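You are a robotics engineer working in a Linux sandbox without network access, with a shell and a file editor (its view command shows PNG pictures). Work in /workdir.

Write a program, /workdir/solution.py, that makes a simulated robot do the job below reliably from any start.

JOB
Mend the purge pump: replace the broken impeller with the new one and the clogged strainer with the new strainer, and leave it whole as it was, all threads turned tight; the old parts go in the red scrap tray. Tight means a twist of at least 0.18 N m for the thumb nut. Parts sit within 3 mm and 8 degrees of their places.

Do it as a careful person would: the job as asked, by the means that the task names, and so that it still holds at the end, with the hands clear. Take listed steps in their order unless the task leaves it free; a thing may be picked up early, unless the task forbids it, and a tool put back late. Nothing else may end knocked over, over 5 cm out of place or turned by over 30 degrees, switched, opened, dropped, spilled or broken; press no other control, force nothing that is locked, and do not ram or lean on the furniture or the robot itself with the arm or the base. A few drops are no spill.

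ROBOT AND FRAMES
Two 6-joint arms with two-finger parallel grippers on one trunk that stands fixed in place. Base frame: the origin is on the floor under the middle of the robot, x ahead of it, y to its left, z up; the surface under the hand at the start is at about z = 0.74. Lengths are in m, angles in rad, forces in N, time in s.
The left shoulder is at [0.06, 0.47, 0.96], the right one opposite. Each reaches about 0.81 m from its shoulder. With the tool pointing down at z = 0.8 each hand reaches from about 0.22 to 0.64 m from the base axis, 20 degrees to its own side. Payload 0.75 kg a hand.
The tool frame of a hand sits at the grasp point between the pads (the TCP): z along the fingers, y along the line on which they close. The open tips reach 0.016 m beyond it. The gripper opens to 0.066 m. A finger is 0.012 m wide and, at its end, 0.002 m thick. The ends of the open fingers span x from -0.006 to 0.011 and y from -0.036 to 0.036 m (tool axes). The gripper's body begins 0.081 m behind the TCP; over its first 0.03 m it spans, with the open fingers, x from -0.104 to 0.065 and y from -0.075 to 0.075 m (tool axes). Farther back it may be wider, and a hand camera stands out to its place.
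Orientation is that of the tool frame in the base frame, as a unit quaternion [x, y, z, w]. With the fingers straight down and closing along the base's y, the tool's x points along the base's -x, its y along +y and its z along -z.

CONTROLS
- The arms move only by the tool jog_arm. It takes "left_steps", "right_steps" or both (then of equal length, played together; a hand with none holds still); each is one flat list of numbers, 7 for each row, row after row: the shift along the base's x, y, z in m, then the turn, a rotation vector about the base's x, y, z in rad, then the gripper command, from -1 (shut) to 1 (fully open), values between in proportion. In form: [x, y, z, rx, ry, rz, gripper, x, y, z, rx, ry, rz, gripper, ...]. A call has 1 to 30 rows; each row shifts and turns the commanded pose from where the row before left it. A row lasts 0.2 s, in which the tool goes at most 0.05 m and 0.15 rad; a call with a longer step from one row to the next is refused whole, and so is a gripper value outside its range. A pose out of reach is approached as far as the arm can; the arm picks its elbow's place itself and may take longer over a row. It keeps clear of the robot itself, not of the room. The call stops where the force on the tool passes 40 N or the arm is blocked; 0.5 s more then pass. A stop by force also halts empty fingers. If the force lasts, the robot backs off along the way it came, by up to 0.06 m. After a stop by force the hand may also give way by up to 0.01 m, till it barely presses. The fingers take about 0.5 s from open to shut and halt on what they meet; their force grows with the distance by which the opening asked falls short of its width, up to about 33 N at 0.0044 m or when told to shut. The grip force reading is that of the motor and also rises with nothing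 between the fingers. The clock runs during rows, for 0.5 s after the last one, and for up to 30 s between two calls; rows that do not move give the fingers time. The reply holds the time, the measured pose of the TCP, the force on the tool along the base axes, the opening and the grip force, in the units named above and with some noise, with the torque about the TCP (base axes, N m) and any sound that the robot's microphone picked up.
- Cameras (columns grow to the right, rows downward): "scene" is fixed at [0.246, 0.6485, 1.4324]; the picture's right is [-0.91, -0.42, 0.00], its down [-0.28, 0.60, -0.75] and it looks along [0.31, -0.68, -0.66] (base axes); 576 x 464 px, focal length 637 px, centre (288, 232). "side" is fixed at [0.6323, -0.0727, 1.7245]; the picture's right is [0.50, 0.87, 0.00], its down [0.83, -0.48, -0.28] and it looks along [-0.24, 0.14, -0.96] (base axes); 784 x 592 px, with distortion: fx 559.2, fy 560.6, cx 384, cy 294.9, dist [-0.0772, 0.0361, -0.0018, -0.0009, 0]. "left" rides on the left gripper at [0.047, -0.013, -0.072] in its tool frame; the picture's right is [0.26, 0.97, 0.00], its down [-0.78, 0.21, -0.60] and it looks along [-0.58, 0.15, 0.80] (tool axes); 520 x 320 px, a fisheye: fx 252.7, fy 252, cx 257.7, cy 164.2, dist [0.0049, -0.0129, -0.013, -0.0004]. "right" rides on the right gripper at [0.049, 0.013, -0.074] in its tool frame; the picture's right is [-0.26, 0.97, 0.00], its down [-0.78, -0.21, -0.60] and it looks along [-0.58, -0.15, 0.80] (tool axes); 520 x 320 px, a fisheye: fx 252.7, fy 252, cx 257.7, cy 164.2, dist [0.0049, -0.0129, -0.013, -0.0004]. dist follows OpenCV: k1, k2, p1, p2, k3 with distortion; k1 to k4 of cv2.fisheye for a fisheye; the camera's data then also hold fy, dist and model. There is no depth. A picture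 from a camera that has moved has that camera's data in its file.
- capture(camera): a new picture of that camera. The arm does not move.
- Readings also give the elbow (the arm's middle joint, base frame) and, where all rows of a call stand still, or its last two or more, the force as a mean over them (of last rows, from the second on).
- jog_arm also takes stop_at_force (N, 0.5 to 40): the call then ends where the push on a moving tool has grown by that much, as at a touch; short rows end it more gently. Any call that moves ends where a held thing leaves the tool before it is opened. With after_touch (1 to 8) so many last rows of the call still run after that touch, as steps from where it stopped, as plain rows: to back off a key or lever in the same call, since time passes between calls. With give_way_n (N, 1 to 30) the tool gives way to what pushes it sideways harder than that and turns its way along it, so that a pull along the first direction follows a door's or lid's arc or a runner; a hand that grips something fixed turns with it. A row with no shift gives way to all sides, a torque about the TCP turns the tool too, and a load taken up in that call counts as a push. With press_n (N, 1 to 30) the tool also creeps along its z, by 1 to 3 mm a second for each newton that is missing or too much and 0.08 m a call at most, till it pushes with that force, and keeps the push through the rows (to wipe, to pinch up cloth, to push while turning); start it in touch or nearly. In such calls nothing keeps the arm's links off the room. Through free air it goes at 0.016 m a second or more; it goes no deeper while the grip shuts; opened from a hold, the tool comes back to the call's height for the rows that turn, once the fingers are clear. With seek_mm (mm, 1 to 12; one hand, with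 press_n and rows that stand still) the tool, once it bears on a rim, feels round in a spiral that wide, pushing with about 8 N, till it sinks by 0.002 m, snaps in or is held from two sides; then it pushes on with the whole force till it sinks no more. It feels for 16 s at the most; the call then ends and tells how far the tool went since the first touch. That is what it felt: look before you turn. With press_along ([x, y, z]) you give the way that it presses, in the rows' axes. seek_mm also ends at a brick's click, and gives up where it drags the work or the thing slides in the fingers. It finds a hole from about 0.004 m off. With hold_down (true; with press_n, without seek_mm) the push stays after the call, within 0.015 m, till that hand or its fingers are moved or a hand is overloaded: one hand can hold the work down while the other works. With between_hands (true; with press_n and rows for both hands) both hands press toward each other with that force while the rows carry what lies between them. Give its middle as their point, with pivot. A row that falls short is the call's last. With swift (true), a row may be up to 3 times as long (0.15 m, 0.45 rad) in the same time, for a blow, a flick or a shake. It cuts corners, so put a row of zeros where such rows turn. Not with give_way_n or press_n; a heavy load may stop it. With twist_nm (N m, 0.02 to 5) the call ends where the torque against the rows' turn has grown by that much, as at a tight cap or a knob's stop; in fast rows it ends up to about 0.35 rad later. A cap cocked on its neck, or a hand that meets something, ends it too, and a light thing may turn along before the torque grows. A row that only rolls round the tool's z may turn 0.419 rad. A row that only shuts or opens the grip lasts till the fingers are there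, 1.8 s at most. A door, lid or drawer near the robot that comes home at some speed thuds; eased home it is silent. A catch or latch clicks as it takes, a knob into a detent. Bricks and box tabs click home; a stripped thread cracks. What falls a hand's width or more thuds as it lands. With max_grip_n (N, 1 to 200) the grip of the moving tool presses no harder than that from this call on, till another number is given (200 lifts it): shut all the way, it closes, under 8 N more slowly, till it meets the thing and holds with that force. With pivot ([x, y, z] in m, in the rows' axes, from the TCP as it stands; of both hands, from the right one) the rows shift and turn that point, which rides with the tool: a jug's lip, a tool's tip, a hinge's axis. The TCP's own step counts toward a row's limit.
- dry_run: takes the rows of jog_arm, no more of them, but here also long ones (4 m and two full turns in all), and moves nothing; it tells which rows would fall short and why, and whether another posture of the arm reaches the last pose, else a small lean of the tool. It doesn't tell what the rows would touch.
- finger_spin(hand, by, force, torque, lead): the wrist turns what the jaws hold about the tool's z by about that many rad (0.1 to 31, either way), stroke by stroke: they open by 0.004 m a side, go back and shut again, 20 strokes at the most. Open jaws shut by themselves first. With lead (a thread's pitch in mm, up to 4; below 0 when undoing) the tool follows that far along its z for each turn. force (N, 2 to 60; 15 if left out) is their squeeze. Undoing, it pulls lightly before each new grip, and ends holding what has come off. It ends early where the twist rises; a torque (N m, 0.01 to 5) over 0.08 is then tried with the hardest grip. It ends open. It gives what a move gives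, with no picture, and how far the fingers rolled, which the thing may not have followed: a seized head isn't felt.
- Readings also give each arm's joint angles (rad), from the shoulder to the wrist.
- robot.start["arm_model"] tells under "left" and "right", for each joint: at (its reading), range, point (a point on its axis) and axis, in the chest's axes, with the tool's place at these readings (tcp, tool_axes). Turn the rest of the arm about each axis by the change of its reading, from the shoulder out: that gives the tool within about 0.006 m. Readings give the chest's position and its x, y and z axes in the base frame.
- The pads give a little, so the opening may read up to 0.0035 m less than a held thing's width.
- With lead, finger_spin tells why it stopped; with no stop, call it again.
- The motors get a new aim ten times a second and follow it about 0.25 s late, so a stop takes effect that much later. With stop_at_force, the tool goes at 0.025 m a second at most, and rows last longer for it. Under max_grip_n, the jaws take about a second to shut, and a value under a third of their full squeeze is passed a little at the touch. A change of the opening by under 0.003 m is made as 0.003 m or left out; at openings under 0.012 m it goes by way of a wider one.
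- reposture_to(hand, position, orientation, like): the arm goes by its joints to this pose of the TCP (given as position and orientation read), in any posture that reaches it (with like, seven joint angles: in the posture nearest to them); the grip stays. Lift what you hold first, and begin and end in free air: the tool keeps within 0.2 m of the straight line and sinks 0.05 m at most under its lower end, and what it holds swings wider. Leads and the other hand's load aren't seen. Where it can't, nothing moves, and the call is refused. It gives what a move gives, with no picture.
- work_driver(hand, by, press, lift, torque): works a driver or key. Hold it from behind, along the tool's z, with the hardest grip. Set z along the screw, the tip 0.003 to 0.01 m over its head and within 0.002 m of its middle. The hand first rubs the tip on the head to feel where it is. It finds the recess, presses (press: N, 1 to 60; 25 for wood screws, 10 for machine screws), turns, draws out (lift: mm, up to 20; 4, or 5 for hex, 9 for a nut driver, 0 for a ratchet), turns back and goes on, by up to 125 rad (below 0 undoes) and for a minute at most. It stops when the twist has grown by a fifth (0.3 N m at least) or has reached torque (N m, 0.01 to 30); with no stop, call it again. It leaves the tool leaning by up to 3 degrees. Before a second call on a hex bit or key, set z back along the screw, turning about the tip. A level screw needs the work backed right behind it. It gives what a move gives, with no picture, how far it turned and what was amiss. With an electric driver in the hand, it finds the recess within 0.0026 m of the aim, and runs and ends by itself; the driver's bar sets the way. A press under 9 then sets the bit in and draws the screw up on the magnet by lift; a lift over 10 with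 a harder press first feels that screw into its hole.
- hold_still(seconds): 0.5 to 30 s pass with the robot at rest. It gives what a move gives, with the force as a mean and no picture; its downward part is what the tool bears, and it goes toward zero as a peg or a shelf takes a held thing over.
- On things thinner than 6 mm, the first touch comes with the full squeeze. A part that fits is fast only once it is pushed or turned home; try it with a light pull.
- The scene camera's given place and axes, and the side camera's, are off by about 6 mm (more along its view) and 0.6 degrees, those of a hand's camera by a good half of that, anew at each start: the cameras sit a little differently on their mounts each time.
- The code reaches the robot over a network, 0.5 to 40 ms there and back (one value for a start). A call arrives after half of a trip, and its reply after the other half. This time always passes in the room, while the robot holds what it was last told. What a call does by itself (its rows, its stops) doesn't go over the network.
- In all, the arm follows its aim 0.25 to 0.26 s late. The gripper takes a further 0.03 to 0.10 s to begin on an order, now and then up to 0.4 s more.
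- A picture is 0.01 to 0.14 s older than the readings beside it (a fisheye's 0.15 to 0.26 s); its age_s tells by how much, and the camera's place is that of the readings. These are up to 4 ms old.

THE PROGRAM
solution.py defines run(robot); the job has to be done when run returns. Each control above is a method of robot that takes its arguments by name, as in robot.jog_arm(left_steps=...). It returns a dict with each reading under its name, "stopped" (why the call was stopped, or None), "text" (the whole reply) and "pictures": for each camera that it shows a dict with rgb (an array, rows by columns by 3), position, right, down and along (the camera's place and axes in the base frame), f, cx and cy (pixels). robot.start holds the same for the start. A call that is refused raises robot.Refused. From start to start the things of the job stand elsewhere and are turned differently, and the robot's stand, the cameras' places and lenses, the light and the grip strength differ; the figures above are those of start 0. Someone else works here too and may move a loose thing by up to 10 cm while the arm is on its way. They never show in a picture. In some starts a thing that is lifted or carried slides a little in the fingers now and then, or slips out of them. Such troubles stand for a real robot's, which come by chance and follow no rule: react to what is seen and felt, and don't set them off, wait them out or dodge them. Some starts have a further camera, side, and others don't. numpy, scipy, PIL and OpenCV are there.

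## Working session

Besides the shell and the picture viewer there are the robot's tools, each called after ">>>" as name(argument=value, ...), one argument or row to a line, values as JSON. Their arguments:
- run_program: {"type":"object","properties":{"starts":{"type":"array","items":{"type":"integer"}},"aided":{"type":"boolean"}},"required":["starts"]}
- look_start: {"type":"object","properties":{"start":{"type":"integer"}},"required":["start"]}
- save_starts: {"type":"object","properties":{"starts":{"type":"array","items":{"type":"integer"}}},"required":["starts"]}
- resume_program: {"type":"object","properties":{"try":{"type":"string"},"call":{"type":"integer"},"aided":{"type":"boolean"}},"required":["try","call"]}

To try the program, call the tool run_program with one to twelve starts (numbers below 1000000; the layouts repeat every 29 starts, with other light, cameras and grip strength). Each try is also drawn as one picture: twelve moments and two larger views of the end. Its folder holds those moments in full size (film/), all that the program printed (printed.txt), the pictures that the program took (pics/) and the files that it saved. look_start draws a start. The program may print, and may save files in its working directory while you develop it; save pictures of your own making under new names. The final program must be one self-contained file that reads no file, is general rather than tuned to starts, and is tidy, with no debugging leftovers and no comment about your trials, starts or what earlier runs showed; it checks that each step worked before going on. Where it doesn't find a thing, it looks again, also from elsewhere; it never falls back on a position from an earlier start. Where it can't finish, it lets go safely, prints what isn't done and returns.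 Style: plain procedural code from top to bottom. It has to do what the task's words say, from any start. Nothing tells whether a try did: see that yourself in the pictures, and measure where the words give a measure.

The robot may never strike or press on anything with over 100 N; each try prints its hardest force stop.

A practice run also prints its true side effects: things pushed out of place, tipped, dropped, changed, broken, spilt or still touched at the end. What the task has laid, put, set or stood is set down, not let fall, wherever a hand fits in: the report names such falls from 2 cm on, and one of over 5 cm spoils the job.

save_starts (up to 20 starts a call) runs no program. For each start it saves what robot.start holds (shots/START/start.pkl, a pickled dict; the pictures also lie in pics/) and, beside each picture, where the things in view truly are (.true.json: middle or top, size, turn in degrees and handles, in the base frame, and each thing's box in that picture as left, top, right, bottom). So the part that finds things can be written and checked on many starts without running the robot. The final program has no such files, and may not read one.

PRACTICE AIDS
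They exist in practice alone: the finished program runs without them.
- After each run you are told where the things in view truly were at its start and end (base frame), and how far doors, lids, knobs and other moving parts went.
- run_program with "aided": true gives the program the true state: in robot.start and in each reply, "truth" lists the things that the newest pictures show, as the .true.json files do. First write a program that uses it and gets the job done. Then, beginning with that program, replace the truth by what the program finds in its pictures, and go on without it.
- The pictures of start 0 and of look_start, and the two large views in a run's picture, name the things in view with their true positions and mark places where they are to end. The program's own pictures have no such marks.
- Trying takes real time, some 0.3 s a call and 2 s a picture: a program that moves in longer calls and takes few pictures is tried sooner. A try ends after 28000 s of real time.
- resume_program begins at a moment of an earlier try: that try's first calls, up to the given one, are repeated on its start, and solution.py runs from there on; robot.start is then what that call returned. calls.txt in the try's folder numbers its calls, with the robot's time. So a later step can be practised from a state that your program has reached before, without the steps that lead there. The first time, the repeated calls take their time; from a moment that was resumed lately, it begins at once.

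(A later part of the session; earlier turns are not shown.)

```bash
cd /workdir; wc -l src/*; cat src/a_head.py src/b_vision.py
```

```text
  357 src/a_head.py
  365 src/b_vision.py
   82 src/c_look.py
  148 src/d_survey.py
  346 src/e_skills.py
  191 src/f_steps.py
 1489 total
"""Mend the purge pump: open it, swap the impeller and the strainer, and close it tight.

The arms are soft and their readings are some millimetres off, so every grasp and fit is
measured with the hand's own camera, by laying the outline of the thing over the picture.
Poses are 4 x 4 matrices. A thing's frame stands at its foot, with z up.
"""
from types import SimpleNamespace

import cv2
import numpy as np
from numpy.linalg import inv, norm
from scipy.optimize import least_squares
from scipy.spatial.transform import Rotation

HANDS = ("left", "right")
SIDE = {"left": 1, "right": -1}
JOINTS = [0, 1, 3, 4, 5, 6]     # the readings of the six joints that move
DOWN = np.diag([-1.0, 1.0, -1.0])
OPEN = 0.066                    # widest opening of a gripper
TIP = 0.016                     # from the TCP to the fingertips
WRIST = 0.2                     # from the wrist to the TCP
EASY_REACH = 0.545              # shoulder to wrist, seen from above, for steady work
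FULL_REACH = 0.59               # shoulder to wrist at the most
BOARD = 0.749                   # height of the board that the things stand on
BOARD_HALF = np.array([0.317, 0.17])
CARRY = BOARD + 0.135           # height of the fingertips on the way
STUD = 0.066                    # from the middle of the pump to each stud
PITCH = 0.001
THREAD = 0.006                  # how far a nut rises till it is free
STROKE = 1.8                    # how far the fingers can turn a nut beside the domes
TWIST = 0.26                    # a tight nut takes this torque, with the wrist's friction

job = SimpleNamespace()         # the robot, its last reply and what is known of the things
arms = {}


class Trouble(Exception):
    """A step did not work."""


# ---------------------------------------------------------------- poses

def rot(vector):
    angle = norm(vector)
    if angle < 1e-12:
        return np.eye(3)
    x, y, z = np.asarray(vector) / angle
    cross = np.array([[0, -z, y], [z, 0, -x], [-y, x, 0]])
    return np.eye(3) + np.sin(angle) * cross + (1 - np.cos(angle)) * cross @ cross


def pose(axes, place):
    frame = np.eye(4)
    frame[:3, :3], frame[:3, 3] = axes, place
    return frame


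def level(x, y, z, yaw=0.0):
    return pose(rot([0, 0, yaw]), [x, y, z])


def nudge(change):
    return pose(rot(change[3:]), change[:3])


def raised(frame, height):
    return level(0, 0, height) @ frame


def apply(frame, points):
    return np.asarray(points, float) @ frame[:3, :3].T + frame[:3, 3]


def gap(goal, frame):
    """The shift and the turn that take the frame to the goal."""
    turn = Rotation.from_matrix(goal[:3, :3] @ frame[:3, :3].T).as_rotvec()
    return np.r_[goal[:3, 3] - frame[:3, 3], turn]


def partway(frame, change, share):
    return pose(rot(change[3:] * share) @ frame[:3, :3], frame[:3, 3] + change[:3] * share)


def square(axes):
    return Rotation.from_matrix(axes).as_matrix()


def wrap(angle, period=2 * np.pi):
    return (angle + period / 2) % period - period / 2


def yaw_of(frame):
    return np.arctan2(-frame[0, 1], frame[1, 1])


def tilt_of(frame):
    return np.arccos(np.clip(frame[2, 2], -1, 1))


def tips_at(place, yaw, lean=0.0, inset=0.0):
    """The tool with its fingertips at a place; it leans back from the way that yaw points."""
    return pose(rot([0, 0, yaw]) @ rot([0, -lean, 0]) @ DOWN, place) @ level(-inset, 0, -TIP)


# ---------------------------------------------------------------- the arms' geometry

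def arm_model(start, hand):
    given, chest = start["arm_model"][hand], np.array(start["chest position"])
    tcp = pose(square(np.array(given["tool_axes"]).T), given["tcp"] + chest)
    point, axis = np.array(given["point"])[JOINTS] + chest, np.array(given["axis"])[JOINTS]
    axis /= norm(axis, axis=1)[:, None]
    sign = np.r_[np.ones(5), -np.sign(axis[5] @ tcp[:3, 2])]    # a positive roll unscrews
    point[5], axis[5] = tcp[:3, 3], -tcp[:3, 2]
    return SimpleNamespace(tcp=tcp, point=point, axis=axis, sign=sign,
                           at=np.array(given["at"])[JOINTS] * sign)


def forward(hand, angles):
    """The tool's pose and the Jacobian at these joint angles."""
    model, frame, points, axes = arms[hand].model, np.eye(4), [], []
    for point, axis, angle in zip(model.point, model.axis, angles - model.at):
        points.append(apply(frame, point))
        axes.append(frame[:3, :3] @ axis)
        turn = rot(axis * angle)
        frame = frame @ pose(turn, point - turn @ point)
    frame = frame @ model.tcp
    return frame, np.vstack([np.cross(axes, frame[:3, 3] - points).T, np.transpose(axes)])


def inverse(hand, goal, angles):
    for _ in range(40):
        frame, jacobian = forward(hand, angles)
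        miss = gap(goal, frame)
        if np.abs(miss).max() < 1e-7:
            break
        change = np.linalg.solve(jacobian.T @ jacobian + 1e-7 * np.eye(6), jacobian.T @ miss)
        angles = angles + change * min(1, 0.3 / np.abs(change).max())
    return angles


def joints(hand):
    return np.array(job.reply[hand + "_joint angles"])[JOINTS] * arms[hand].model.sign


def width(hand):
    return job.reply[hand + "_width"]


def errors(hand):
    """What is known of the errors of the six joint readings and of the camera's mount."""
    return job.state[12 * HANDS.index(hand):][:12]


def true_forward(hand, angles):
    return forward(hand, angles + errors(hand)[:6])


def true_inverse(hand, goal, angles):
    offset = errors(hand)[:6]
    return inverse(hand, within_reach(hand, goal), angles + offset) - offset


def tool(hand):
    return true_forward(hand, joints(hand))[0]


def mount(hand):
    return nudge(errors(hand)[6:]) @ arms[hand].mount


def pump():
    return level(job.state[24], job.state[25], BOARD, job.state[26])


def learn(slopes, miss, noise):
    """A Kalman step on the errors of both arms and the place of the pump."""
    gain = job.doubt @ slopes.T @ inv(slopes @ job.doubt @ slopes.T + np.diag(np.square(noise)))
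    job.state = job.state + gain @ miss
    job.doubt = job.doubt - gain @ slopes @ job.doubt


def shoulder(hand):
    return arms[hand].model.point[1]


def reach(hand, place):
    return norm(np.asarray(place)[..., :2] - shoulder(hand)[:2], axis=-1)


def outward(hand, place):
    return np.arctan2(place[1] - shoulder(hand)[1], place[0] - shoulder(hand)[0])


def lean_for(hand, place, yaw):
    """The least lean of the tool that keeps the wrist within easy reach."""
    for lean in np.arange(0, 0.7, 0.02):
        wrist = apply(tips_at(place, yaw, lean), [0, 0, -WRIST])
        if reach(hand, wrist) < EASY_REACH + 0.14 * max(0, lean - 0.45):
            break
    return lean


def within_reach(hand, goal):
    """The goal, drawn level towards the shoulder as far as the arm's length asks."""
    wrist = apply(goal, [0, 0, -WRIST]) - shoulder(hand)
    excess = max(0, 1 - np.sqrt(FULL_REACH ** 2 - wrist[2] ** 2) / norm(wrist[:2]))
    return level(*(-excess * wrist[:2]), 0) @ goal


# ---------------------------------------------------------------- moving

def send(hand, aims, **options):
    """Jog through joint aims; a plain number among them is a new opening of the fingers."""
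    arm, rows = arms[hand], []
    for aim in aims:
        if np.isscalar(aim):
            arm.opening, aim = aim, arm.aim
        start = forward(hand, arm.aim)[0]
        if np.array_equal(aim[:5], arm.aim[:5]):
            change = np.r_[0, 0, 0, start[:3, 2] * (arm.aim[5] - aim[5])]
            count = int(norm(change) / 0.415) + 1
        else:
            change = gap(forward(hand, aim)[0], start)
            count = int(max(norm(change[:3]) / 0.049, norm(change[3:]) / 0.149)) + 1
        rows += [[*(change / count), 2 * arm.opening / OPEN - 1]] * count
        arm.aim = aim
    for first in range(0, len(rows), 30):
        steps = {hand + "_steps": np.ravel(rows[first:first + 30]).tolist()}
        job.reply = job.robot.jog_arm(**steps, **options)
        if job.reply["stopped"] or "out of reach" in job.reply["text"]:
            arm.load = 0
            arm.aim = aim_for(hand, joints(hand))
            raise Trouble(f"the {hand} arm {job.reply['stopped'] or 'fell short'}")


def aim_for(hand, angles, way=0):
    """The aim that holds these angles against the sag, or drives them one way against friction."""
    frame, jacobian = forward(hand, angles)
    tool_lever = np.cross(jacobian[3:].T, frame[:3, 2])[:, 2]
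    arm_lever = jacobian[2] - WRIST * tool_lever
    sag = arm_lever * [0, 0.0414, 0.0204, 0, 0, 0] + tool_lever * [0, 0, 0, 0.005, 0.005, 0]
    play = np.array([0.0021, 0.0024 - 0.0243 * arm_lever[1], 0.0056, 0.0021, 0.0024, 0.0014])
    return angles + sag + way * play + arms[hand].load * (jacobian[2] / 220 + 0.033 * way * play)


def follow(hand, path, press=False):
    """Drive the joints along a path; then ease off, unless the hand is to keep pressing."""
    arm, way, aims = arms[hand], np.zeros(6), []
    for before, angles in zip([joints(hand)] + path, path):
        if np.abs(angles - before)[:5].max() > 0.6 or angles[2] < 0.45:
            raise Trouble(f"the {hand} arm can't go that way smoothly")
        way = np.where(np.abs(angles - before) > 3e-4, np.sign(angles - before), way)
        aims.append(aim_for(hand, angles, way))
    send(hand, aims + aims[-1:] + ([] if press else [aim_for(hand, path[-1])]))
    if not press:       # the sum of the rows drifts off the true command; the joints tell by how much
        arm.aim = arm.aim + 0.12 * np.clip(aim_for(hand, joints(hand)) - arm.aim, -0.03, 0.03)


def move(hand, *goals, speed=0.15, opening=None, press=False):
    """Take the tool through these poses on straight lines; empty fingers open on the way."""
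    if opening and not arms[hand].held:
        arms[hand].opening = opening
    start, path = tool(hand), [joints(hand)]
    for goal in goals:
        goal = within_reach(hand, goal)
        change, first = gap(goal, start), len(path)
        count = int(max(norm(change[:3]) / (0.2 * speed), norm(change[3:]) / 0.12)) + 1
        for share in np.arange(1, count + 1) / count:
            path.append(true_inverse(hand, partway(start, change, share), path[-1]))
        rolls = np.linspace(path[first - 1][5], wrap(path[-1][5]), count + 1)[1:]
        for angles, roll in zip(path[first:], rolls):
            angles[5] = roll
        start = goal
    follow(hand, path[1:], press)


def tip_state(hand, angles):
    """Pose and Jacobian of the point between the fingertips."""
    frame, jacobian = true_forward(hand, angles)
    jacobian[:3] += np.cross(jacobian[3:].T, TIP * frame[:3, 2]).T
    return frame @ level(0, 0, TIP), jacobian


def creep(hand, goal, press=False, speed=0.02):
    """A short way by shoulder and wrist alone; friction keeps the other joints still."""
    angles, path = joints(hand), []
    start, end = apply(tool(hand), [0, 0, TIP]), apply(goal, [0, 0, TIP])
    for place in np.linspace(start, end, int(norm(end - start) / (0.2 * speed)) + 2)[1:]:
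        angles = angles.copy()
        for _ in range(2):
            frame, jacobian = tip_state(hand, angles)
            angles[[1, 3, 4]] += np.linalg.solve(jacobian[:3, [1, 3, 4]], place - frame[:3, 3])
        path.append(angles)
    follow(hand, path, press)


def settle(hand, goal, across=0.001, height=0.002, tilt=0.03, yaw=0.03, tries=5):
    """Correct the tool's pose till the fingertips are that near to where the goal has them."""
    extra = np.zeros(6)
    for attempt in range(tries):
        angles = joints(hand)
        frame, jacobian = tip_state(hand, angles)
        miss = gap(goal @ level(0, 0, TIP), frame)
        if norm(miss[3:5]) > tilt and attempt < tries - 2:
            rows, used = range(6), range(6)
        elif abs(miss[2]) > height:
            rows, used = [0, 1, 2, 5], [1, 3, 4, 5]
        elif norm(miss[:2]) > across or abs(miss[5]) > yaw:
            rows, used = [0, 1, 5], [3, 4, 5]
        else:
            return
        change = np.zeros(6)
        change[used] = np.linalg.solve(jacobian[np.ix_(rows, used)], miss[rows])
        change *= (np.abs(change) > 0.0015) * min(1, 0.2 / np.abs(change).max())
        follow(hand, [angles + change + extra * ((change + extra) * change > 0)])
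        extra += 0.35 * (angles + change - joints(hand)) * (change != 0)


def relax(hand):
    send(hand, [aim_for(hand, joints(hand))])


def rolled(hand, roll):
    return np.r_[arms[hand].aim[:5], roll]


def overhead(frame):
    return raised(frame, max(0, CARRY - apply(frame, [0, 0, TIP])[2]))


def other(hand):
    return HANDS[hand == "left"]


def travel(hand, goal, opening=None):
    """Up, over everything on the board, and down to the goal; an idle hand makes way first."""
    if not arms[other(hand)].parked and not arms[other(hand)].load:
        park(other(hand))
    fly(hand, goal, opening)


def fly(hand, goal, opening):
    arms[hand].parked = False
    if overhead(tool(hand))[2, 3] > tool(hand)[2, 3] + 0.01:
        move(hand, overhead(tool(hand)), speed=0.1)
    move(hand, overhead(goal), overhead(goal), goal, opening=opening)


def park(hand):
    fly(hand, tips_at([0.28, 0.42 * SIDE[hand], 0.98], 0), OPEN)
    arms[hand].parked = True


def working_first():
    return sorted(HANDS, key=lambda hand: arms[hand].parked)


# ---------------------------------------------------------------- cameras

def pixels(picture, points):
    """Where points, given in a hand camera's frame, lie in its picture."""
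    radius = np.hypot(points[..., 0], points[..., 1]) + 1e-12
    angle = np.arctan2(radius, points[..., 2])
    k1, k2, k3, k4 = picture["dist"]
    a2 = np.minimum(angle * angle, 1.7)
    scale = angle * (1 + a2 * (k1 + a2 * (k2 + a2 * (k3 + a2 * k4)))) / radius
    return np.stack([picture["cx"] + picture["f"] * points[..., 0] * scale,
                     picture["cy"] + picture["fy"] * points[..., 1] * scale], -1)


def sample(image, spots):
    spots = spots.astype(np.float32)
    return cv2.remap(image, spots[..., 0], spots[..., 1], cv2.INTER_LINEAR,
                     borderMode=cv2.BORDER_REPLICATE)


def view_of(picture):
    """A picture with its brightness and warmth, and the pixels that count."""
    soft = cv2.GaussianBlur(picture["rgb"].astype(np.float32), (0, 0), 0.7)
    clear = np.zeros(soft.shape[:2], np.uint8)
    clear[2:-2, 2:-2] = 1
    rows, columns = np.indices(clear.shape)
    clear[np.hypot(columns - picture["cx"], rows - picture["cy"]) > 1.037 * picture["f"]] = 0
    return SimpleNamespace(picture=picture, clear=clear, rgb=soft,
                           tones=np.dstack([soft.mean(2), soft[..., 0] - soft[..., 2]]))


def without(view, frame, hulls):
    """The view, less what these convex hulls cover of it."""
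    covered = np.zeros_like(view.clear)
    for hull in hulls:
        points = apply(inv(view.pose) @ frame, hull)
        if points[:, 2].min() > 0:
< truncated lines 402-446 >


def impeller_shape(top, side):
    return [drum(0, 0.021, 0, 0.002, top, side, "t"), drum(0, 0.0069, 0, 0.026, top, side, "t"),
            hole(0, 0.0025, 0.026)]


def strainer_shape(top, side):
    return [drum(0, 0.012, 0, 0.028, top, side)]


NUT = [drum(0, 0.013, 0.0077, 0.0185, "brass", "knurl"), hole(0, 0.0028, 0.0185)]
COVER = [box(0, 0, 0.08, 0.027, 0, 0.008, "grey", "shade", "t"),
         drum(-0.022, 0.0133, 0.008, 0.0215, "grey", "shade", "bv"),
         drum(-0.022, 0.0115, 0.008, 0.023, "grey", "shade", "t"),
         drum(0.029, 0.0174, 0.008, 0.0215, "grey", "shade", "bv"),
         drum(0.029, 0.0156, 0.008, 0.023, "grey", "shade", "t")]
TRAY = [box(0, 0, 0.065, 0.055, 0, 0.025, "red", "red", "tb")]
PUMP_BASE = [box(0, 0, 0.0914, 0.0544, 0.0042, 0.0072, "plate", "plate", "tb"),
             drum(-0.022, 0.024, 0, 0.0455, "any", "any", ""),
             drum(0.028, 0.016, 0, 0.0455, "blue", "blue", ""),
             box(-0.022, 0.04, 0.006, 0.014, 0.05, 0.063, "any", "any", ""),
             box(0.022, 0.04, 0.006, 0.014, 0.05, 0.063, "any", "any", ""),
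             drum(-STUD, 0.0026, 0.066, 0.088, "steel", "steel", ""),
             drum(STUD, 0.0026, 0.066, 0.088, "steel", "steel", "")]
PUMP_SHUT = [box(0, 0, 0.0795, 0.0284, 0.0455, 0.069, "blue", "blue", "bv")]
PUMP_OPEN = [box(0, 0, 0.0795, 0.0286, 0.046, 0.066, "deck", "flank"),
             hole(-0.0215, 0.0225, 0.066, "well"), hole(0.029, 0.013, 0.066, "well")]


def pump_shape():
    """The pump with the parts that are on it now."""
    solids = PUMP_BASE + (PUMP_SHUT if job.cover.where == "pump" else PUMP_OPEN)
    for part in job.parts:
        if part.where == "pump":
            solids = solids + shifted(part.shape, part.seat[0], part.seat[2] + part.rise)
    return solids


def hulls_of(solids):
    """Convex pieces, short enough to stay convex in a fisheye's picture."""
    hulls, angles = [], np.linspace(0, 2 * np.pi, 24, endpoint=False)
    for solid in solids:
        rings = [np.c_[np.cos(angles), np.sin(angles)]] if solid.round else [
            [(x + dx, y) for dx in (0, 0.25) for y in (-1, -0.5, 0, 0.5, 1)] for x in np.arange(-1, 1, 0.25)]
        hulls += [[(*spot, z) for spot in solid.middle + solid.half * ring
                   for z in (solid.low, solid.high)] for ring in rings]
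    return hulls


def finger_hulls(opening):
    blade = [(0.008, 0, 0.016), (0.008, 0.002, 0.016), (-0.0014, 0, 0.016), (-0.026, 0.0066, -0.052),
             (0.018, 0.023, -0.033), (0.018, 0.005, -0.033), (0.01, 0.007, -0.066),
             (-0.02, 0.007, -0.066)]
    knuckle = [(0.0175 + 0.0085 * np.cos(angle), y, -0.044 + 0.0085 * np.sin(angle))
               for angle in np.linspace(-1, 2, 8) for y in (0.0055, 0.0265)]
    knuckle += [(0.022, 0.007, -0.07), (0.022, 0.03, -0.07), (-0.02, 0.007, -0.066)]
    return [(np.array(hull) + [0, opening / 2, 0]) * [1, side, 1]
            for side in (-1, 1) for hull in (blade, knuckle)]


def finger_edges(hand, opening):
    points, ways, signs = [], [], []
    for side in (-1, 1):
        lines = [((0.0086, 0.0023, 0.0154), (0.0149, 0.0152, -0.0145), 20, -1)]
        if side == SIDE[hand] or opening > 0.045:
            lines += [((-0.0016, 0.0001, 0.0142), (-0.0226, 0.006, -0.0452), 24, 1),
                      ((0.006, 0, 0.016), (0.001, 0, 0.016), 5, 1)]
        for start, end, count, dark in lines:
            line = (np.linspace(start, end, count) + [0, opening / 2, 0]) * [1, side, 1]
            points += list(line)
            ways += [(line[1] - line[0]) / norm(line[1] - line[0])] * count
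            signs += [[dark * side, 0]] * count
    return np.array(points), np.array(ways), np.array(signs)


def distance(solids, frame, points):
    """How far each point is from the nearest of the solids."""
    points, nearest = apply(inv(frame), points), np.inf
    for solid in solids:
        offset = np.abs(points[..., :2] - solid.middle)
        across = (np.maximum(norm(offset, axis=-1) - solid.half[0], 0) if solid.round
                  else norm(np.maximum(offset - solid.half, 0), axis=-1))
        nearest = np.minimum(nearest, np.hypot(across, np.maximum(points[..., 2] - solid.high, 0)))
    return nearest


def cast(solids, eye, points, ground, shrink=0.0):
    """Where the rays from the eye through the points first meet a solid, and the paint there."""
    rays = points - eye
    rays[np.abs(rays) < 1e-9] = 1e-9
    flat = rays[:, :2]
    nearest = np.full(len(points), np.inf)
    paint = np.tile(np.array(PAINT[ground], float), (len(points), 1))
    for solid in solids:
        start, half = eye[:2] - solid.middle, solid.half - shrink
        lids = np.sort((np.array([solid.low, solid.high - shrink]) - eye[2]) / rays[:, 2:], 1)
        if solid.round:
            length = (flat ** 2).sum(1)
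            middle = -(flat @ start) / length
            chord = middle ** 2 - (start @ start - half[0] ** 2) / length
            chord = np.sign(chord) * np.sqrt(np.abs(chord))
            near, far = middle - chord, middle + chord
        else:
            walls = np.sort([(-half - start) / flat, (half - start) / flat], 0)
            near, far = walls[0].max(1), walls[1].min(1)
        enter = np.maximum(near, lids[:, 0])
        hit = (enter > 0) & (enter < np.minimum(far, lids[:, 1])) & (enter < nearest)
        nearest[hit] = enter[hit]
        paint[hit] = np.where((near > lids[:, 0])[hit, None], PAINT[solid.side], PAINT[solid.top])
    return nearest, paint


def wire(solids, eye):
    """Points along the solids' lines, and the way that each line runs there."""
    points, ways, straight = [], [], []
    for solid in solids:
        heights = [z for z, key in ((solid.high, "t"), (solid.low, "b")) if key in solid.lines]
        if solid.round:
            radius, towards = solid.half[0], eye[:2] - solid.middle
            angles = np.linspace(0, 2 * np.pi, min(60, int(3200 * radius) + 6), endpoint=False)
            ring = np.c_[np.cos(angles), np.sin(angles), 0 * angles]
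            for z in heights:
                points.append([*solid.middle, z] + radius * ring)
                ways.append(np.cross([0, 0, 1], ring))
            spread = np.arccos(min(1, radius / norm(towards)))
            angles = np.arctan2(towards[1], towards[0]) + np.array([-spread, spread])
            posts = solid.middle + radius * np.c_[np.cos(angles), np.sin(angles)]
        else:
            posts = solid.middle + solid.half * [(-1, -1), (1, -1), (1, 1), (-1, 1)]
            straight += [((*posts[k - 1], z), (*posts[k], z)) for z in heights for k in range(4)]
        if "v" in solid.lines:
            straight += [((*post, solid.low), (*post, solid.high)) for post in posts]
    for start, end in np.array(straight):
        count = int(np.clip(norm(end - start) / 0.0025, 2, 60))
        points.append(start + (end - start) * (np.arange(count)[:, None] + 0.5) / count)
        ways.append(np.tile((end - start) / norm(end - start), (count, 1)))
    return np.vstack(points), np.vstack(ways)


def outline(solids, ground="wood"):
    """A function that gives the edges which an eye sees: their points, ways and signs."""
    def edges(eye):
        points, ways = wire(solids, eye)
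        across, far = np.cross(points - eye, ways), norm(points - eye, axis=1)
        size = norm(across, axis=1) + 1e-12
        across *= (0.0005 * far / size)[:, None]
        one = cast(solids, eye, points - across, ground)[1]
        other = cast(solids, eye, points + across, ground)[1]
        signs = 1.0 * (other[:, ::2] > one[:, 1::2]) - (one[:, ::2] > other[:, 1::2])
        seen = cast(solids, eye, points, ground, 1e-4)[0] > 0.999
        seen &= (size > 0.25 * far) & (one != other).any(1)
        return points[seen], ways[seen], signs[seen]
    return edges


# ---------------------------------------------------------------- fitting outlines to pictures
# A thing's pose in the camera is sought as outer @ nudge(change) @ inner,
# where doubt tells how large each of the six parts of the change may be.

def trace(view, frame, points, ways):
    """The edge points in the picture, their normals, and which of them are in sight."""
    spots = pixels(view.picture, apply(frame, points))
    along = pixels(view.picture, apply(frame, points + 1e-4 * ways)) - spots
    along /= norm(along, axis=1)[:, None] + 1e-12
    column, row = np.clip(np.round(spots).astype(int), 0, np.array(view.clear.shape[::-1]) - 1).T
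    return spots, np.c_[-along[:, 1], along[:, 0]], view.clear[row, column] > 0


def crossings(view, spots, normals, signs, span):
    """The three strongest edges across each spot: how far off they are, and how sure."""
    offsets = np.arange(-span - 1, span + 1.01, 0.5)
    lines = spots[:, None] + offsets[:, None] * normals[:, None]
    along = normals[:, None, ::-1] * [1, -1]
    tones = sum(sample(view.tones, lines + k * along) for k in (-1.5, 0, 1.5)) / 3
    slope = tones[:, 2:] - tones[:, :-2]
    mean = cv2.blur(tones, (17, 1), borderType=cv2.BORDER_REPLICATE)[:, 1:-1] + [30, 0]
    slope[..., 1] -= slope[..., 0] * mean[..., 1] / mean[..., 0]
    slope = slope / mean[..., :1]
    slope = np.where(signs[:, None] != 0, slope * signs[:, None], 0.8 * np.abs(slope))
    strength = np.maximum(slope.sum(-1), 0)
    before, here, after = strength[:, :-2], strength[:, 1:-1], strength[:, 2:]
    peaks = np.where((here > before) & (here >= after), here, 0)
    places = offsets[2:-2] + 0.25 * (before - after) / np.minimum(before - 2 * here + after, -1e-9)
    best = np.argsort(-peaks, axis=1)[:, :3]
    peaks = np.take_along_axis(peaks, best, 1)
    trust = peaks ** 2 / (peaks ** 2 + 0.025 ** 2) * np.sqrt(peaks / (peaks[:, :1] + 1e-9))
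    return np.take_along_axis(places, best, 1), trust


def refine(view, edges, outer, inner, doubt, change, spans=(6, 3, 2.5)):
    """Draw the outline onto the nearest edges. The score is the share of it that lies on one."""
    for span in spans:
        frame = outer @ nudge(change) @ inner
        points, ways, signs = edges(inv(frame)[:3, 3])
        spots, normals, seen = trace(view, frame, points, ways)
        if seen.sum() < 12:
            return SimpleNamespace(change=change, score=0.0, weight=np.zeros(0))
        points, spots, normals = points[seen], spots[seen], normals[seen]
        places, trust = crossings(view, spots, normals, signs[seen], span)

        def moved(change):
            now = pixels(view.picture, apply(outer @ nudge(change) @ inner, points))
            return ((now - spots) * normals).sum(1)

        slopes = np.array([moved(change + 1e-5 * unit) / 1e-5 for unit in np.eye(6)]).T * doubt
        for blur in np.geomspace(0.6 * span, max(0.8, 0.2 * span), 6):
            misses = places - moved(change)[:, None]
            weights = trust / (1 + (misses / blur) ** 2) ** 2
            best = np.arange(len(points)), weights.argmax(1)
            pull = slopes.T * weights[best] / (2 * blur) ** 2
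            change = change + doubt * np.linalg.solve(pull @ slopes + np.eye(6),
                                                      pull @ misses[best] - change / doubt)
    return SimpleNamespace(change=change, score=weights[best].mean(), weight=weights[best],
                           points=points, normals=normals,
                           hits=spots + normals * places[best][:, None])


def guesses(view, edges, outer, inner, doubt, knee=0.06):
    """The four likeliest changes, out of many that are tried on an ever sharper picture."""
    random = np.random.default_rng(0)
    points, ways, signs = edges(inv(outer @ inner)[:3, 3])
    normals, seen = trace(view, outer @ inner, points, ways)[1:]
    some = np.argsort(random.random(len(points)) - 0.3 * seen)[:140]
    points, normals, signs = apply(inner, points[some]), np.float32(normals[some]), signs[some]
    light = view.tones[..., 0] + 30
    tones = cv2.GaussianBlur(np.dstack([np.log(light), view.tones[..., 1] / light]), (0, 0), 0.8)
    slopes = np.dstack(np.gradient(tones, axis=(1, 0))) * view.clear[..., None]
    changes = np.vstack([np.zeros(6), random.normal(size=(6000, 6)) * doubt])
    for blur, spread in ((4, 0.2), (2.5, 0.09), (1.5, 0)):
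        field = cv2.GaussianBlur(slopes, (0, 0), blur) * (2.5 * blur) * view.clear[..., None]
        turns = outer[:3, :3] @ Rotation.from_rotvec(changes[:, 3:]).as_matrix()
        placed = points @ turns.transpose(0, 2, 1) + apply(outer, changes[:, :3])[:, None]
        spots = pixels(view.picture, np.float32(placed))
        slope = sample(field, spots)
        slope = slope[..., :2] * normals[:, :1] + slope[..., 2:] * normals[:, 1:]
        power = np.maximum(np.where(signs != 0, slope * signs, 0.5 * np.abs(slope)).sum(-1), 0) ** 2
        scores = (power / (power + knee ** 2)).mean(1) - 0.002 * ((changes / doubt) ** 2).sum(1)
        best = []
        for index in np.argsort(-scores)[:600]:
            if not best or np.abs(spots[best] - spots[index]).mean((1, 2)).min() > 0.8 * blur:
                best.append(index)
            if len(best) == 20:
                break
        scatter = random.normal(size=(100, len(best), 6)) * doubt * spread
        scatter[0] = 0
        changes = (changes[best] + scatter).reshape(-1, 6)
    return changes[:4]


def locate(view, solids, guess, doubt, pivot=None, ground="wood"):
    """Where the view shows the solids, near a guessed pose, and the score of the fit."""
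    pivot = guess if pivot is None else pivot
    problem = view, outline(solids, ground), inv(view.pose) @ pivot, inv(pivot) @ guess, np.array(doubt)
    fits = [refine(*problem, change) for change in guesses(*problem)]
    best = max(fits, key=lambda fit: fit.score * fit.weight.sum())
    return pivot @ nudge(best.change) @ inv(pivot) @ guess, best.score


def calibrate(hand):
    """Over the bare board: find the camera's true place on the hand, and the board's colour."""
    doubt = np.array([0.002, 0.002, 0.0045, 0.005, 0.005, 0.005])
    inner, change, fits = inv(arms[hand].mount), None, []
    for opening in (OPEN, 0.02):
        send(hand, [opening])
        view = view_of(job.robot.capture(camera=hand)["pictures"][hand])
        problem = view, lambda eye: finger_edges(hand, width(hand)), np.eye(4), inner
        if change is None:
            change = guesses(*problem, 1.4 * doubt, knee=0.5)[0]
        fits.append(refine(*problem, 4 * doubt, change, (4, 3, 3)))
        change = fits[-1].change
        if fits[-1].score < 0.5:
            raise Trouble(f"the {hand} camera does not show the fingers clearly")

    def misses(change):
        return np.hstack([change / doubt] + [
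            ((pixels(view.picture, apply(nudge(change) @ inner, fit.points)) - fit.hits)
             * fit.normals).sum(1) * np.sqrt(fit.weight) / 0.4 for fit in fits])

    arms[hand].mount = inv(nudge(least_squares(misses, change, x_scale=doubt).x) @ inner)
    arms[hand].wood = np.median(view.rgb[20:110, 170:350], axis=(0, 1))
    arms[hand].calibrated = True
```

```bash
cd /workdir; cat src/c_look.py src/d_survey.py
```

```text
# ---------------------------------------------------------------- measuring from close by

def look(hand):
    """A view less the fingers and what they hold; this also measures how that sits in them."""
    arm, view, frame = arms[hand], snap(hand), tool(hand)
    part = arm.held
    if not part:
        return view
    if not grips(part):
        raise Trouble(f"the {part.name} is no longer between the fingers")
    doubt = [0.0025, 0.0004, 0.0025, 0.02, 0.05, 0.03]
    found, score = locate(view, part.shape, frame @ arm.hold, doubt, frame @ level(0, 0, 0.013), "any")
    if score > 0.3:
        arm.hold = inv(frame) @ found
    return without(view, frame @ arm.hold, hulls_of(part.shape))


def grips(part):
    return abs(width(part.hand) - part.width) < 0.003


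def flat(doubt):
    """The doubts about the pose of a thing that stands on the board."""
    return [doubt, doubt, 0.0005 + 0.25 * doubt, 0.005, 0.005, 8 * doubt]


def see_loose(hand, thing, doubt):
    """The pose of a thing on the board as the hand sees it now."""
    found, score = locate(look(hand), thing.shape, thing.pose, flat(doubt))
    if score < 0.4:
        thing.where = "lost"
        raise Trouble(f"the {thing.name} does not show where it was")
    thing.pose = level(*found[:3, 3], yaw_of(found))
    return thing.pose


def see_pump(hand, doubt=0.004):
    """The pump's pose as the hand sees it now. This also teaches the arm's errors."""
    view, frame = look(hand), tool(hand)
    for doubt in (doubt, 0.012):
        found, score = locate(view, pump_shape(), pump(), [doubt] * 3 + [5 * doubt] * 3, frame)
        if score > 0.45:
            break
        pump_may_have_moved(0.01)
    else:
        job.pump_known = False
        raise Trouble("the pump does not show where it was")
    first, slopes = 12 * HANDS.index(hand), np.zeros((6, 27))
    slopes[:, first:first + 6] = true_forward(hand, joints(hand))[1]
    slopes[:, first + 6:first + 12] = np.kron(np.eye(2), frame[:3, :3])
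    slopes[[0, 1, 5], [24, 25, 26]] = -1
    slopes[:3, 26] = np.cross(frame[:3, 3] - pump()[:3, 3], [0, 0, 1])
    pump_may_have_moved(0.0005)
    learn(slopes, gap(pump() @ inv(found) @ frame, frame), [0.0006] * 3 + [0.003] * 3)
    correction = tool(hand) @ mount(hand) @ inv(view.pose)
    if arms[hand].held:
        arms[hand].hold = inv(tool(hand)) @ correction @ frame @ arms[hand].hold
    view.pose, job.view = correction @ view.pose, view
    return correction @ found


def pump_may_have_moved(by=0.003):
    job.doubt[24:, 24:] += np.diag([by, by, 6 * by]) ** 2


def seat_of(part, pump_pose, height=None):
    return pump_pose @ level(part.seat[0], 0, part.seat[2] + part.rise if height is None else height)


def see_nut(nut):
    """The pump's pose, and how high the nut stands over the cover."""
    pump_may_have_moved()
    found = see_pump(nut.hand, 0.003)
    doubt = [1e-4, 1e-4, 0.002, 0.002, 0.002, 1e-6]
    frame = locate(job.view, NUT, seat_of(nut, found), doubt, ground="any")[0]
    return found, (inv(found) @ frame)[2, 3] - nut.seat[2]


def loose_things():
    return [thing for thing in job.parts + [job.tray] if thing.where in ("board", "tray")]


# ---------------------------------------------------------------- searching

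# What a thing looks like from afar: a patch, and the mix of colours in which it stands out.
PALE, DARK = (-0.5, 0, 1), (0.3, 0, -1)
PATCHES = {"pump": (box(0, 0, 0.09, 0.054, 0, 0.025), (-0.55, -0.45, 0)),
           "scrap tray": (box(0, 0, 0.063, 0.053, 0, 0.016), (1, -1, 0)),
           "cover": (COVER[0], (-1, 0, 1)),
           "left nut": (NUT[0], DARK),
           "right nut": (NUT[0], DARK),
           "broken impeller": (drum(0, 0.02, 0, 0.007), DARK),
           "clogged strainer": (drum(0, 0.012, 0, 0.02), DARK),
           "new impeller": (drum(0, 0.02, 0, 0.007), (-0.9, 0, 1)),
           "new strainer": (drum(0, 0.012, 0, 0.02), PALE)}


def lattice(low_x, high_x, half_y, step):
    x, y = np.meshgrid(np.arange(low_x, high_x + 1e-6, step), np.arange(-half_y, half_y + 1e-6, step))
    return np.dstack([x, y, 0 * x])


TABLE = lattice(0.1, 0.76, 0.57, 0.003) + [0, 0, BOARD]


def from_above(views, height, mix):
    """One map of the table out of the views, by how it differs from the board, and what they see."""
    tone = seen = 0
    for view in views:
        spots = pixels(view.picture, apply(inv(view.pose), TABLE + [0, 0, height]))
        clear = sample(view.clear, spots)
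        tone = tone + clear * (np.log((sample(view.rgb, spots) + 8) / (view.wood + 8)) @ mix)
        seen = seen + clear
    return tone / np.maximum(seen, 1), seen > 0


def mean_over(maps, patch, yaw, near, far):
    """The mean of the maps over a band round the patch, for each place that it may have."""
    half = 0.003 * np.ceil((norm(patch.half) + far) / 0.003)
    away = distance([patch], level(0, 0, 0, yaw), lattice(-half, half, half, 0.003))
    band = (away >= near) & (away <= far)
    return cv2.filter2D(np.float32(maps), -1, band / band.sum(), borderType=cv2.BORDER_CONSTANT)


def best_pose(scores, yaws):
    turn, *place = np.unravel_index(np.argmax(scores), np.shape(scores))
    return level(*TABLE[tuple(place)], yaws[turn]), np.max(scores)


def standing_out(views, patch, mix, yaws, area):
    """How much the patch stands out from a plain surround, at each yaw and each place."""
    tone, seen = from_above(views, patch.high, mix)
    maps, scores = np.dstack([tone ** 0, tone, tone ** 2]) * (seen & area)[..., None], []
    for yaw in yaws:
        inner, outer = mean_over(maps, patch, yaw, 0, 0), mean_over(maps, patch, yaw, 0.007, 0.018)
        share = np.minimum(inner[..., 0], 1.5 * outer[..., 0])
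        inner, outer = (means / np.maximum(means[..., :1], 0.05) for means in (inner, outer))
        spread = np.sqrt(np.maximum(outer[..., 2] - outer[..., 1] ** 2, 0))
        scores.append(share * np.maximum(inner[..., 1] - outer[..., 1] - 0.5 * spread, 0))
    return np.array(scores)


def spot(views, name, area):
    """The likeliest pose of a thing within an area of the table, and its score."""
    patch, mix = PATCHES[name]
    if patch.round:
        scores = sum(standing_out([view], patch, mix, [0], area) ** 3 for view in views)
        return best_pose(np.cbrt(scores), [0])
    yaws = np.linspace(-np.pi, 0, 32)[1:]
    return best_pose(standing_out(views, patch, mix, yaws, area), yaws)


def look_around():
    """Views of the whole board from both hands, from another height each time."""
    job.rounds += 1
    height, views = 1.03 - 0.025 * (job.rounds % 4), []
    for hand in working_first():
        for x, y in ((0.24, 0.24), (0.33, 0.07), (0.45, 0.22)):
            travel(hand, tips_at([x, y * SIDE[hand], height], 0), opening=OPEN)
            views.append(look(hand))
    return views


def look_down_on(hand, frame):
    travel(hand, frame @ tips_at([-0.04 * SIDE[hand], -0.03, 0.155], np.pi / 2), opening=OPEN)


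def find_pump():
    """Find the pump from afar, make sure of it from close by, and measure it with each hand."""
    views = look_around()
    area = np.all([reach(hand, TABLE) < 0.9 for hand in HANDS], 0) & (abs(TABLE[..., 0] - 0.43) < 0.21)
    for _ in range(3):
        guess = spot(views, "pump", area)[0]
        area &= norm(TABLE - guess[:3, 3], axis=-1) > 0.1
        hand = min(HANDS, key=lambda hand: reach(hand, guess[:3, 3]))
        look_down_on(hand, guess)
        found, score = locate(look(hand), pump_shape(), guess, [0.011] * 3 + [0.055] * 3, tool(hand))
        if score > 0.47:
            break
    else:
        raise Trouble("the pump does not show on the table")
    job.state[24:] = found[0, 3], found[1, 3], yaw_of(found)
    pump_may_have_moved(0.03)
    for hand in working_first():
        if not arms[hand].calibrated:
            aside = SIDE[hand] * (0.19 - 0.02 * job.rounds)
            travel(hand, tips_at([0.38, pump()[1, 3] + aside, BOARD + 0.155], 0))
            calibrate(hand)
        look_down_on(hand, pump())
        see_pump(hand, 0.011)
    job.pump_known = True


def find_board(views):
    """Lay the board's outline where its colour ends."""
    tone, seen = from_above(views, 0, (1, 0, -1))
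    wood = seen * (0.5 - np.minimum(np.abs(tone) / 0.3, 1))
    core, yaws = box(0, 0, *(BOARD_HALF - 0.015), 0, 0), -np.pi / 2 + np.linspace(-0.3, 0.3, 21)
    scores = [mean_over(wood, core, yaw, 1e-6, 0.015) - mean_over(wood, core, yaw, 0.015, 0.03)
              for yaw in yaws]
    job.board, score = best_pose(scores * (norm(TABLE - pump()[:3, 3], axis=-1) < 0.25), yaws)
    if score < 0.15:
        raise Trouble("the board's edges do not show")


def search(thing, views):
    """Find a loose thing: go to the likeliest places in the views till a close look shows it."""
    covered = [(pump_shape(), pump())] + [(known.shape, known.pose) for known in loose_things()]
    off_board = distance([box(0, 0, *BOARD_HALF, 0, 0)], job.board, TABLE)
    for margin in (0.0, 0.0, 0.0, 0.12, 0.12):
        for solids, frame in covered:
            views = [without(view, frame, hulls_of(solids)) for view in views]
        guess, score = spot(views, thing.name, off_board <= margin)
        covered = [([drum(0, 0.02, 0, 0.02)], guess)]
        hand = min(HANDS, key=lambda hand: reach(hand, guess[:3, 3]))
        if score < 0.1 or reach(hand, guess[:3, 3]) > 0.76:
            continue
        yaw = outward(hand, guess[:3, 3])
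        over = guess[:3, 3] + [0, 0, 0.12]
        travel(hand, tips_at(over, yaw, lean_for(hand, over, yaw)), opening=OPEN)
        view, middle = look(hand), level(-thing.shape[0].middle[0], 0, 0)
        found, score = max((locate(view, thing.shape, guess @ level(0, 0, 0, turn) @ middle, flat(0.009))
                            for turn in (0, np.pi)), key=lambda fit: fit[1])
        if score > 0.45:
            thing.where, thing.pose = "board", level(*found[:3, 3], yaw_of(found))
            thing.hand = thing.hand or hand
            return
    raise Trouble(f"the {thing.name} is not to be seen")
```

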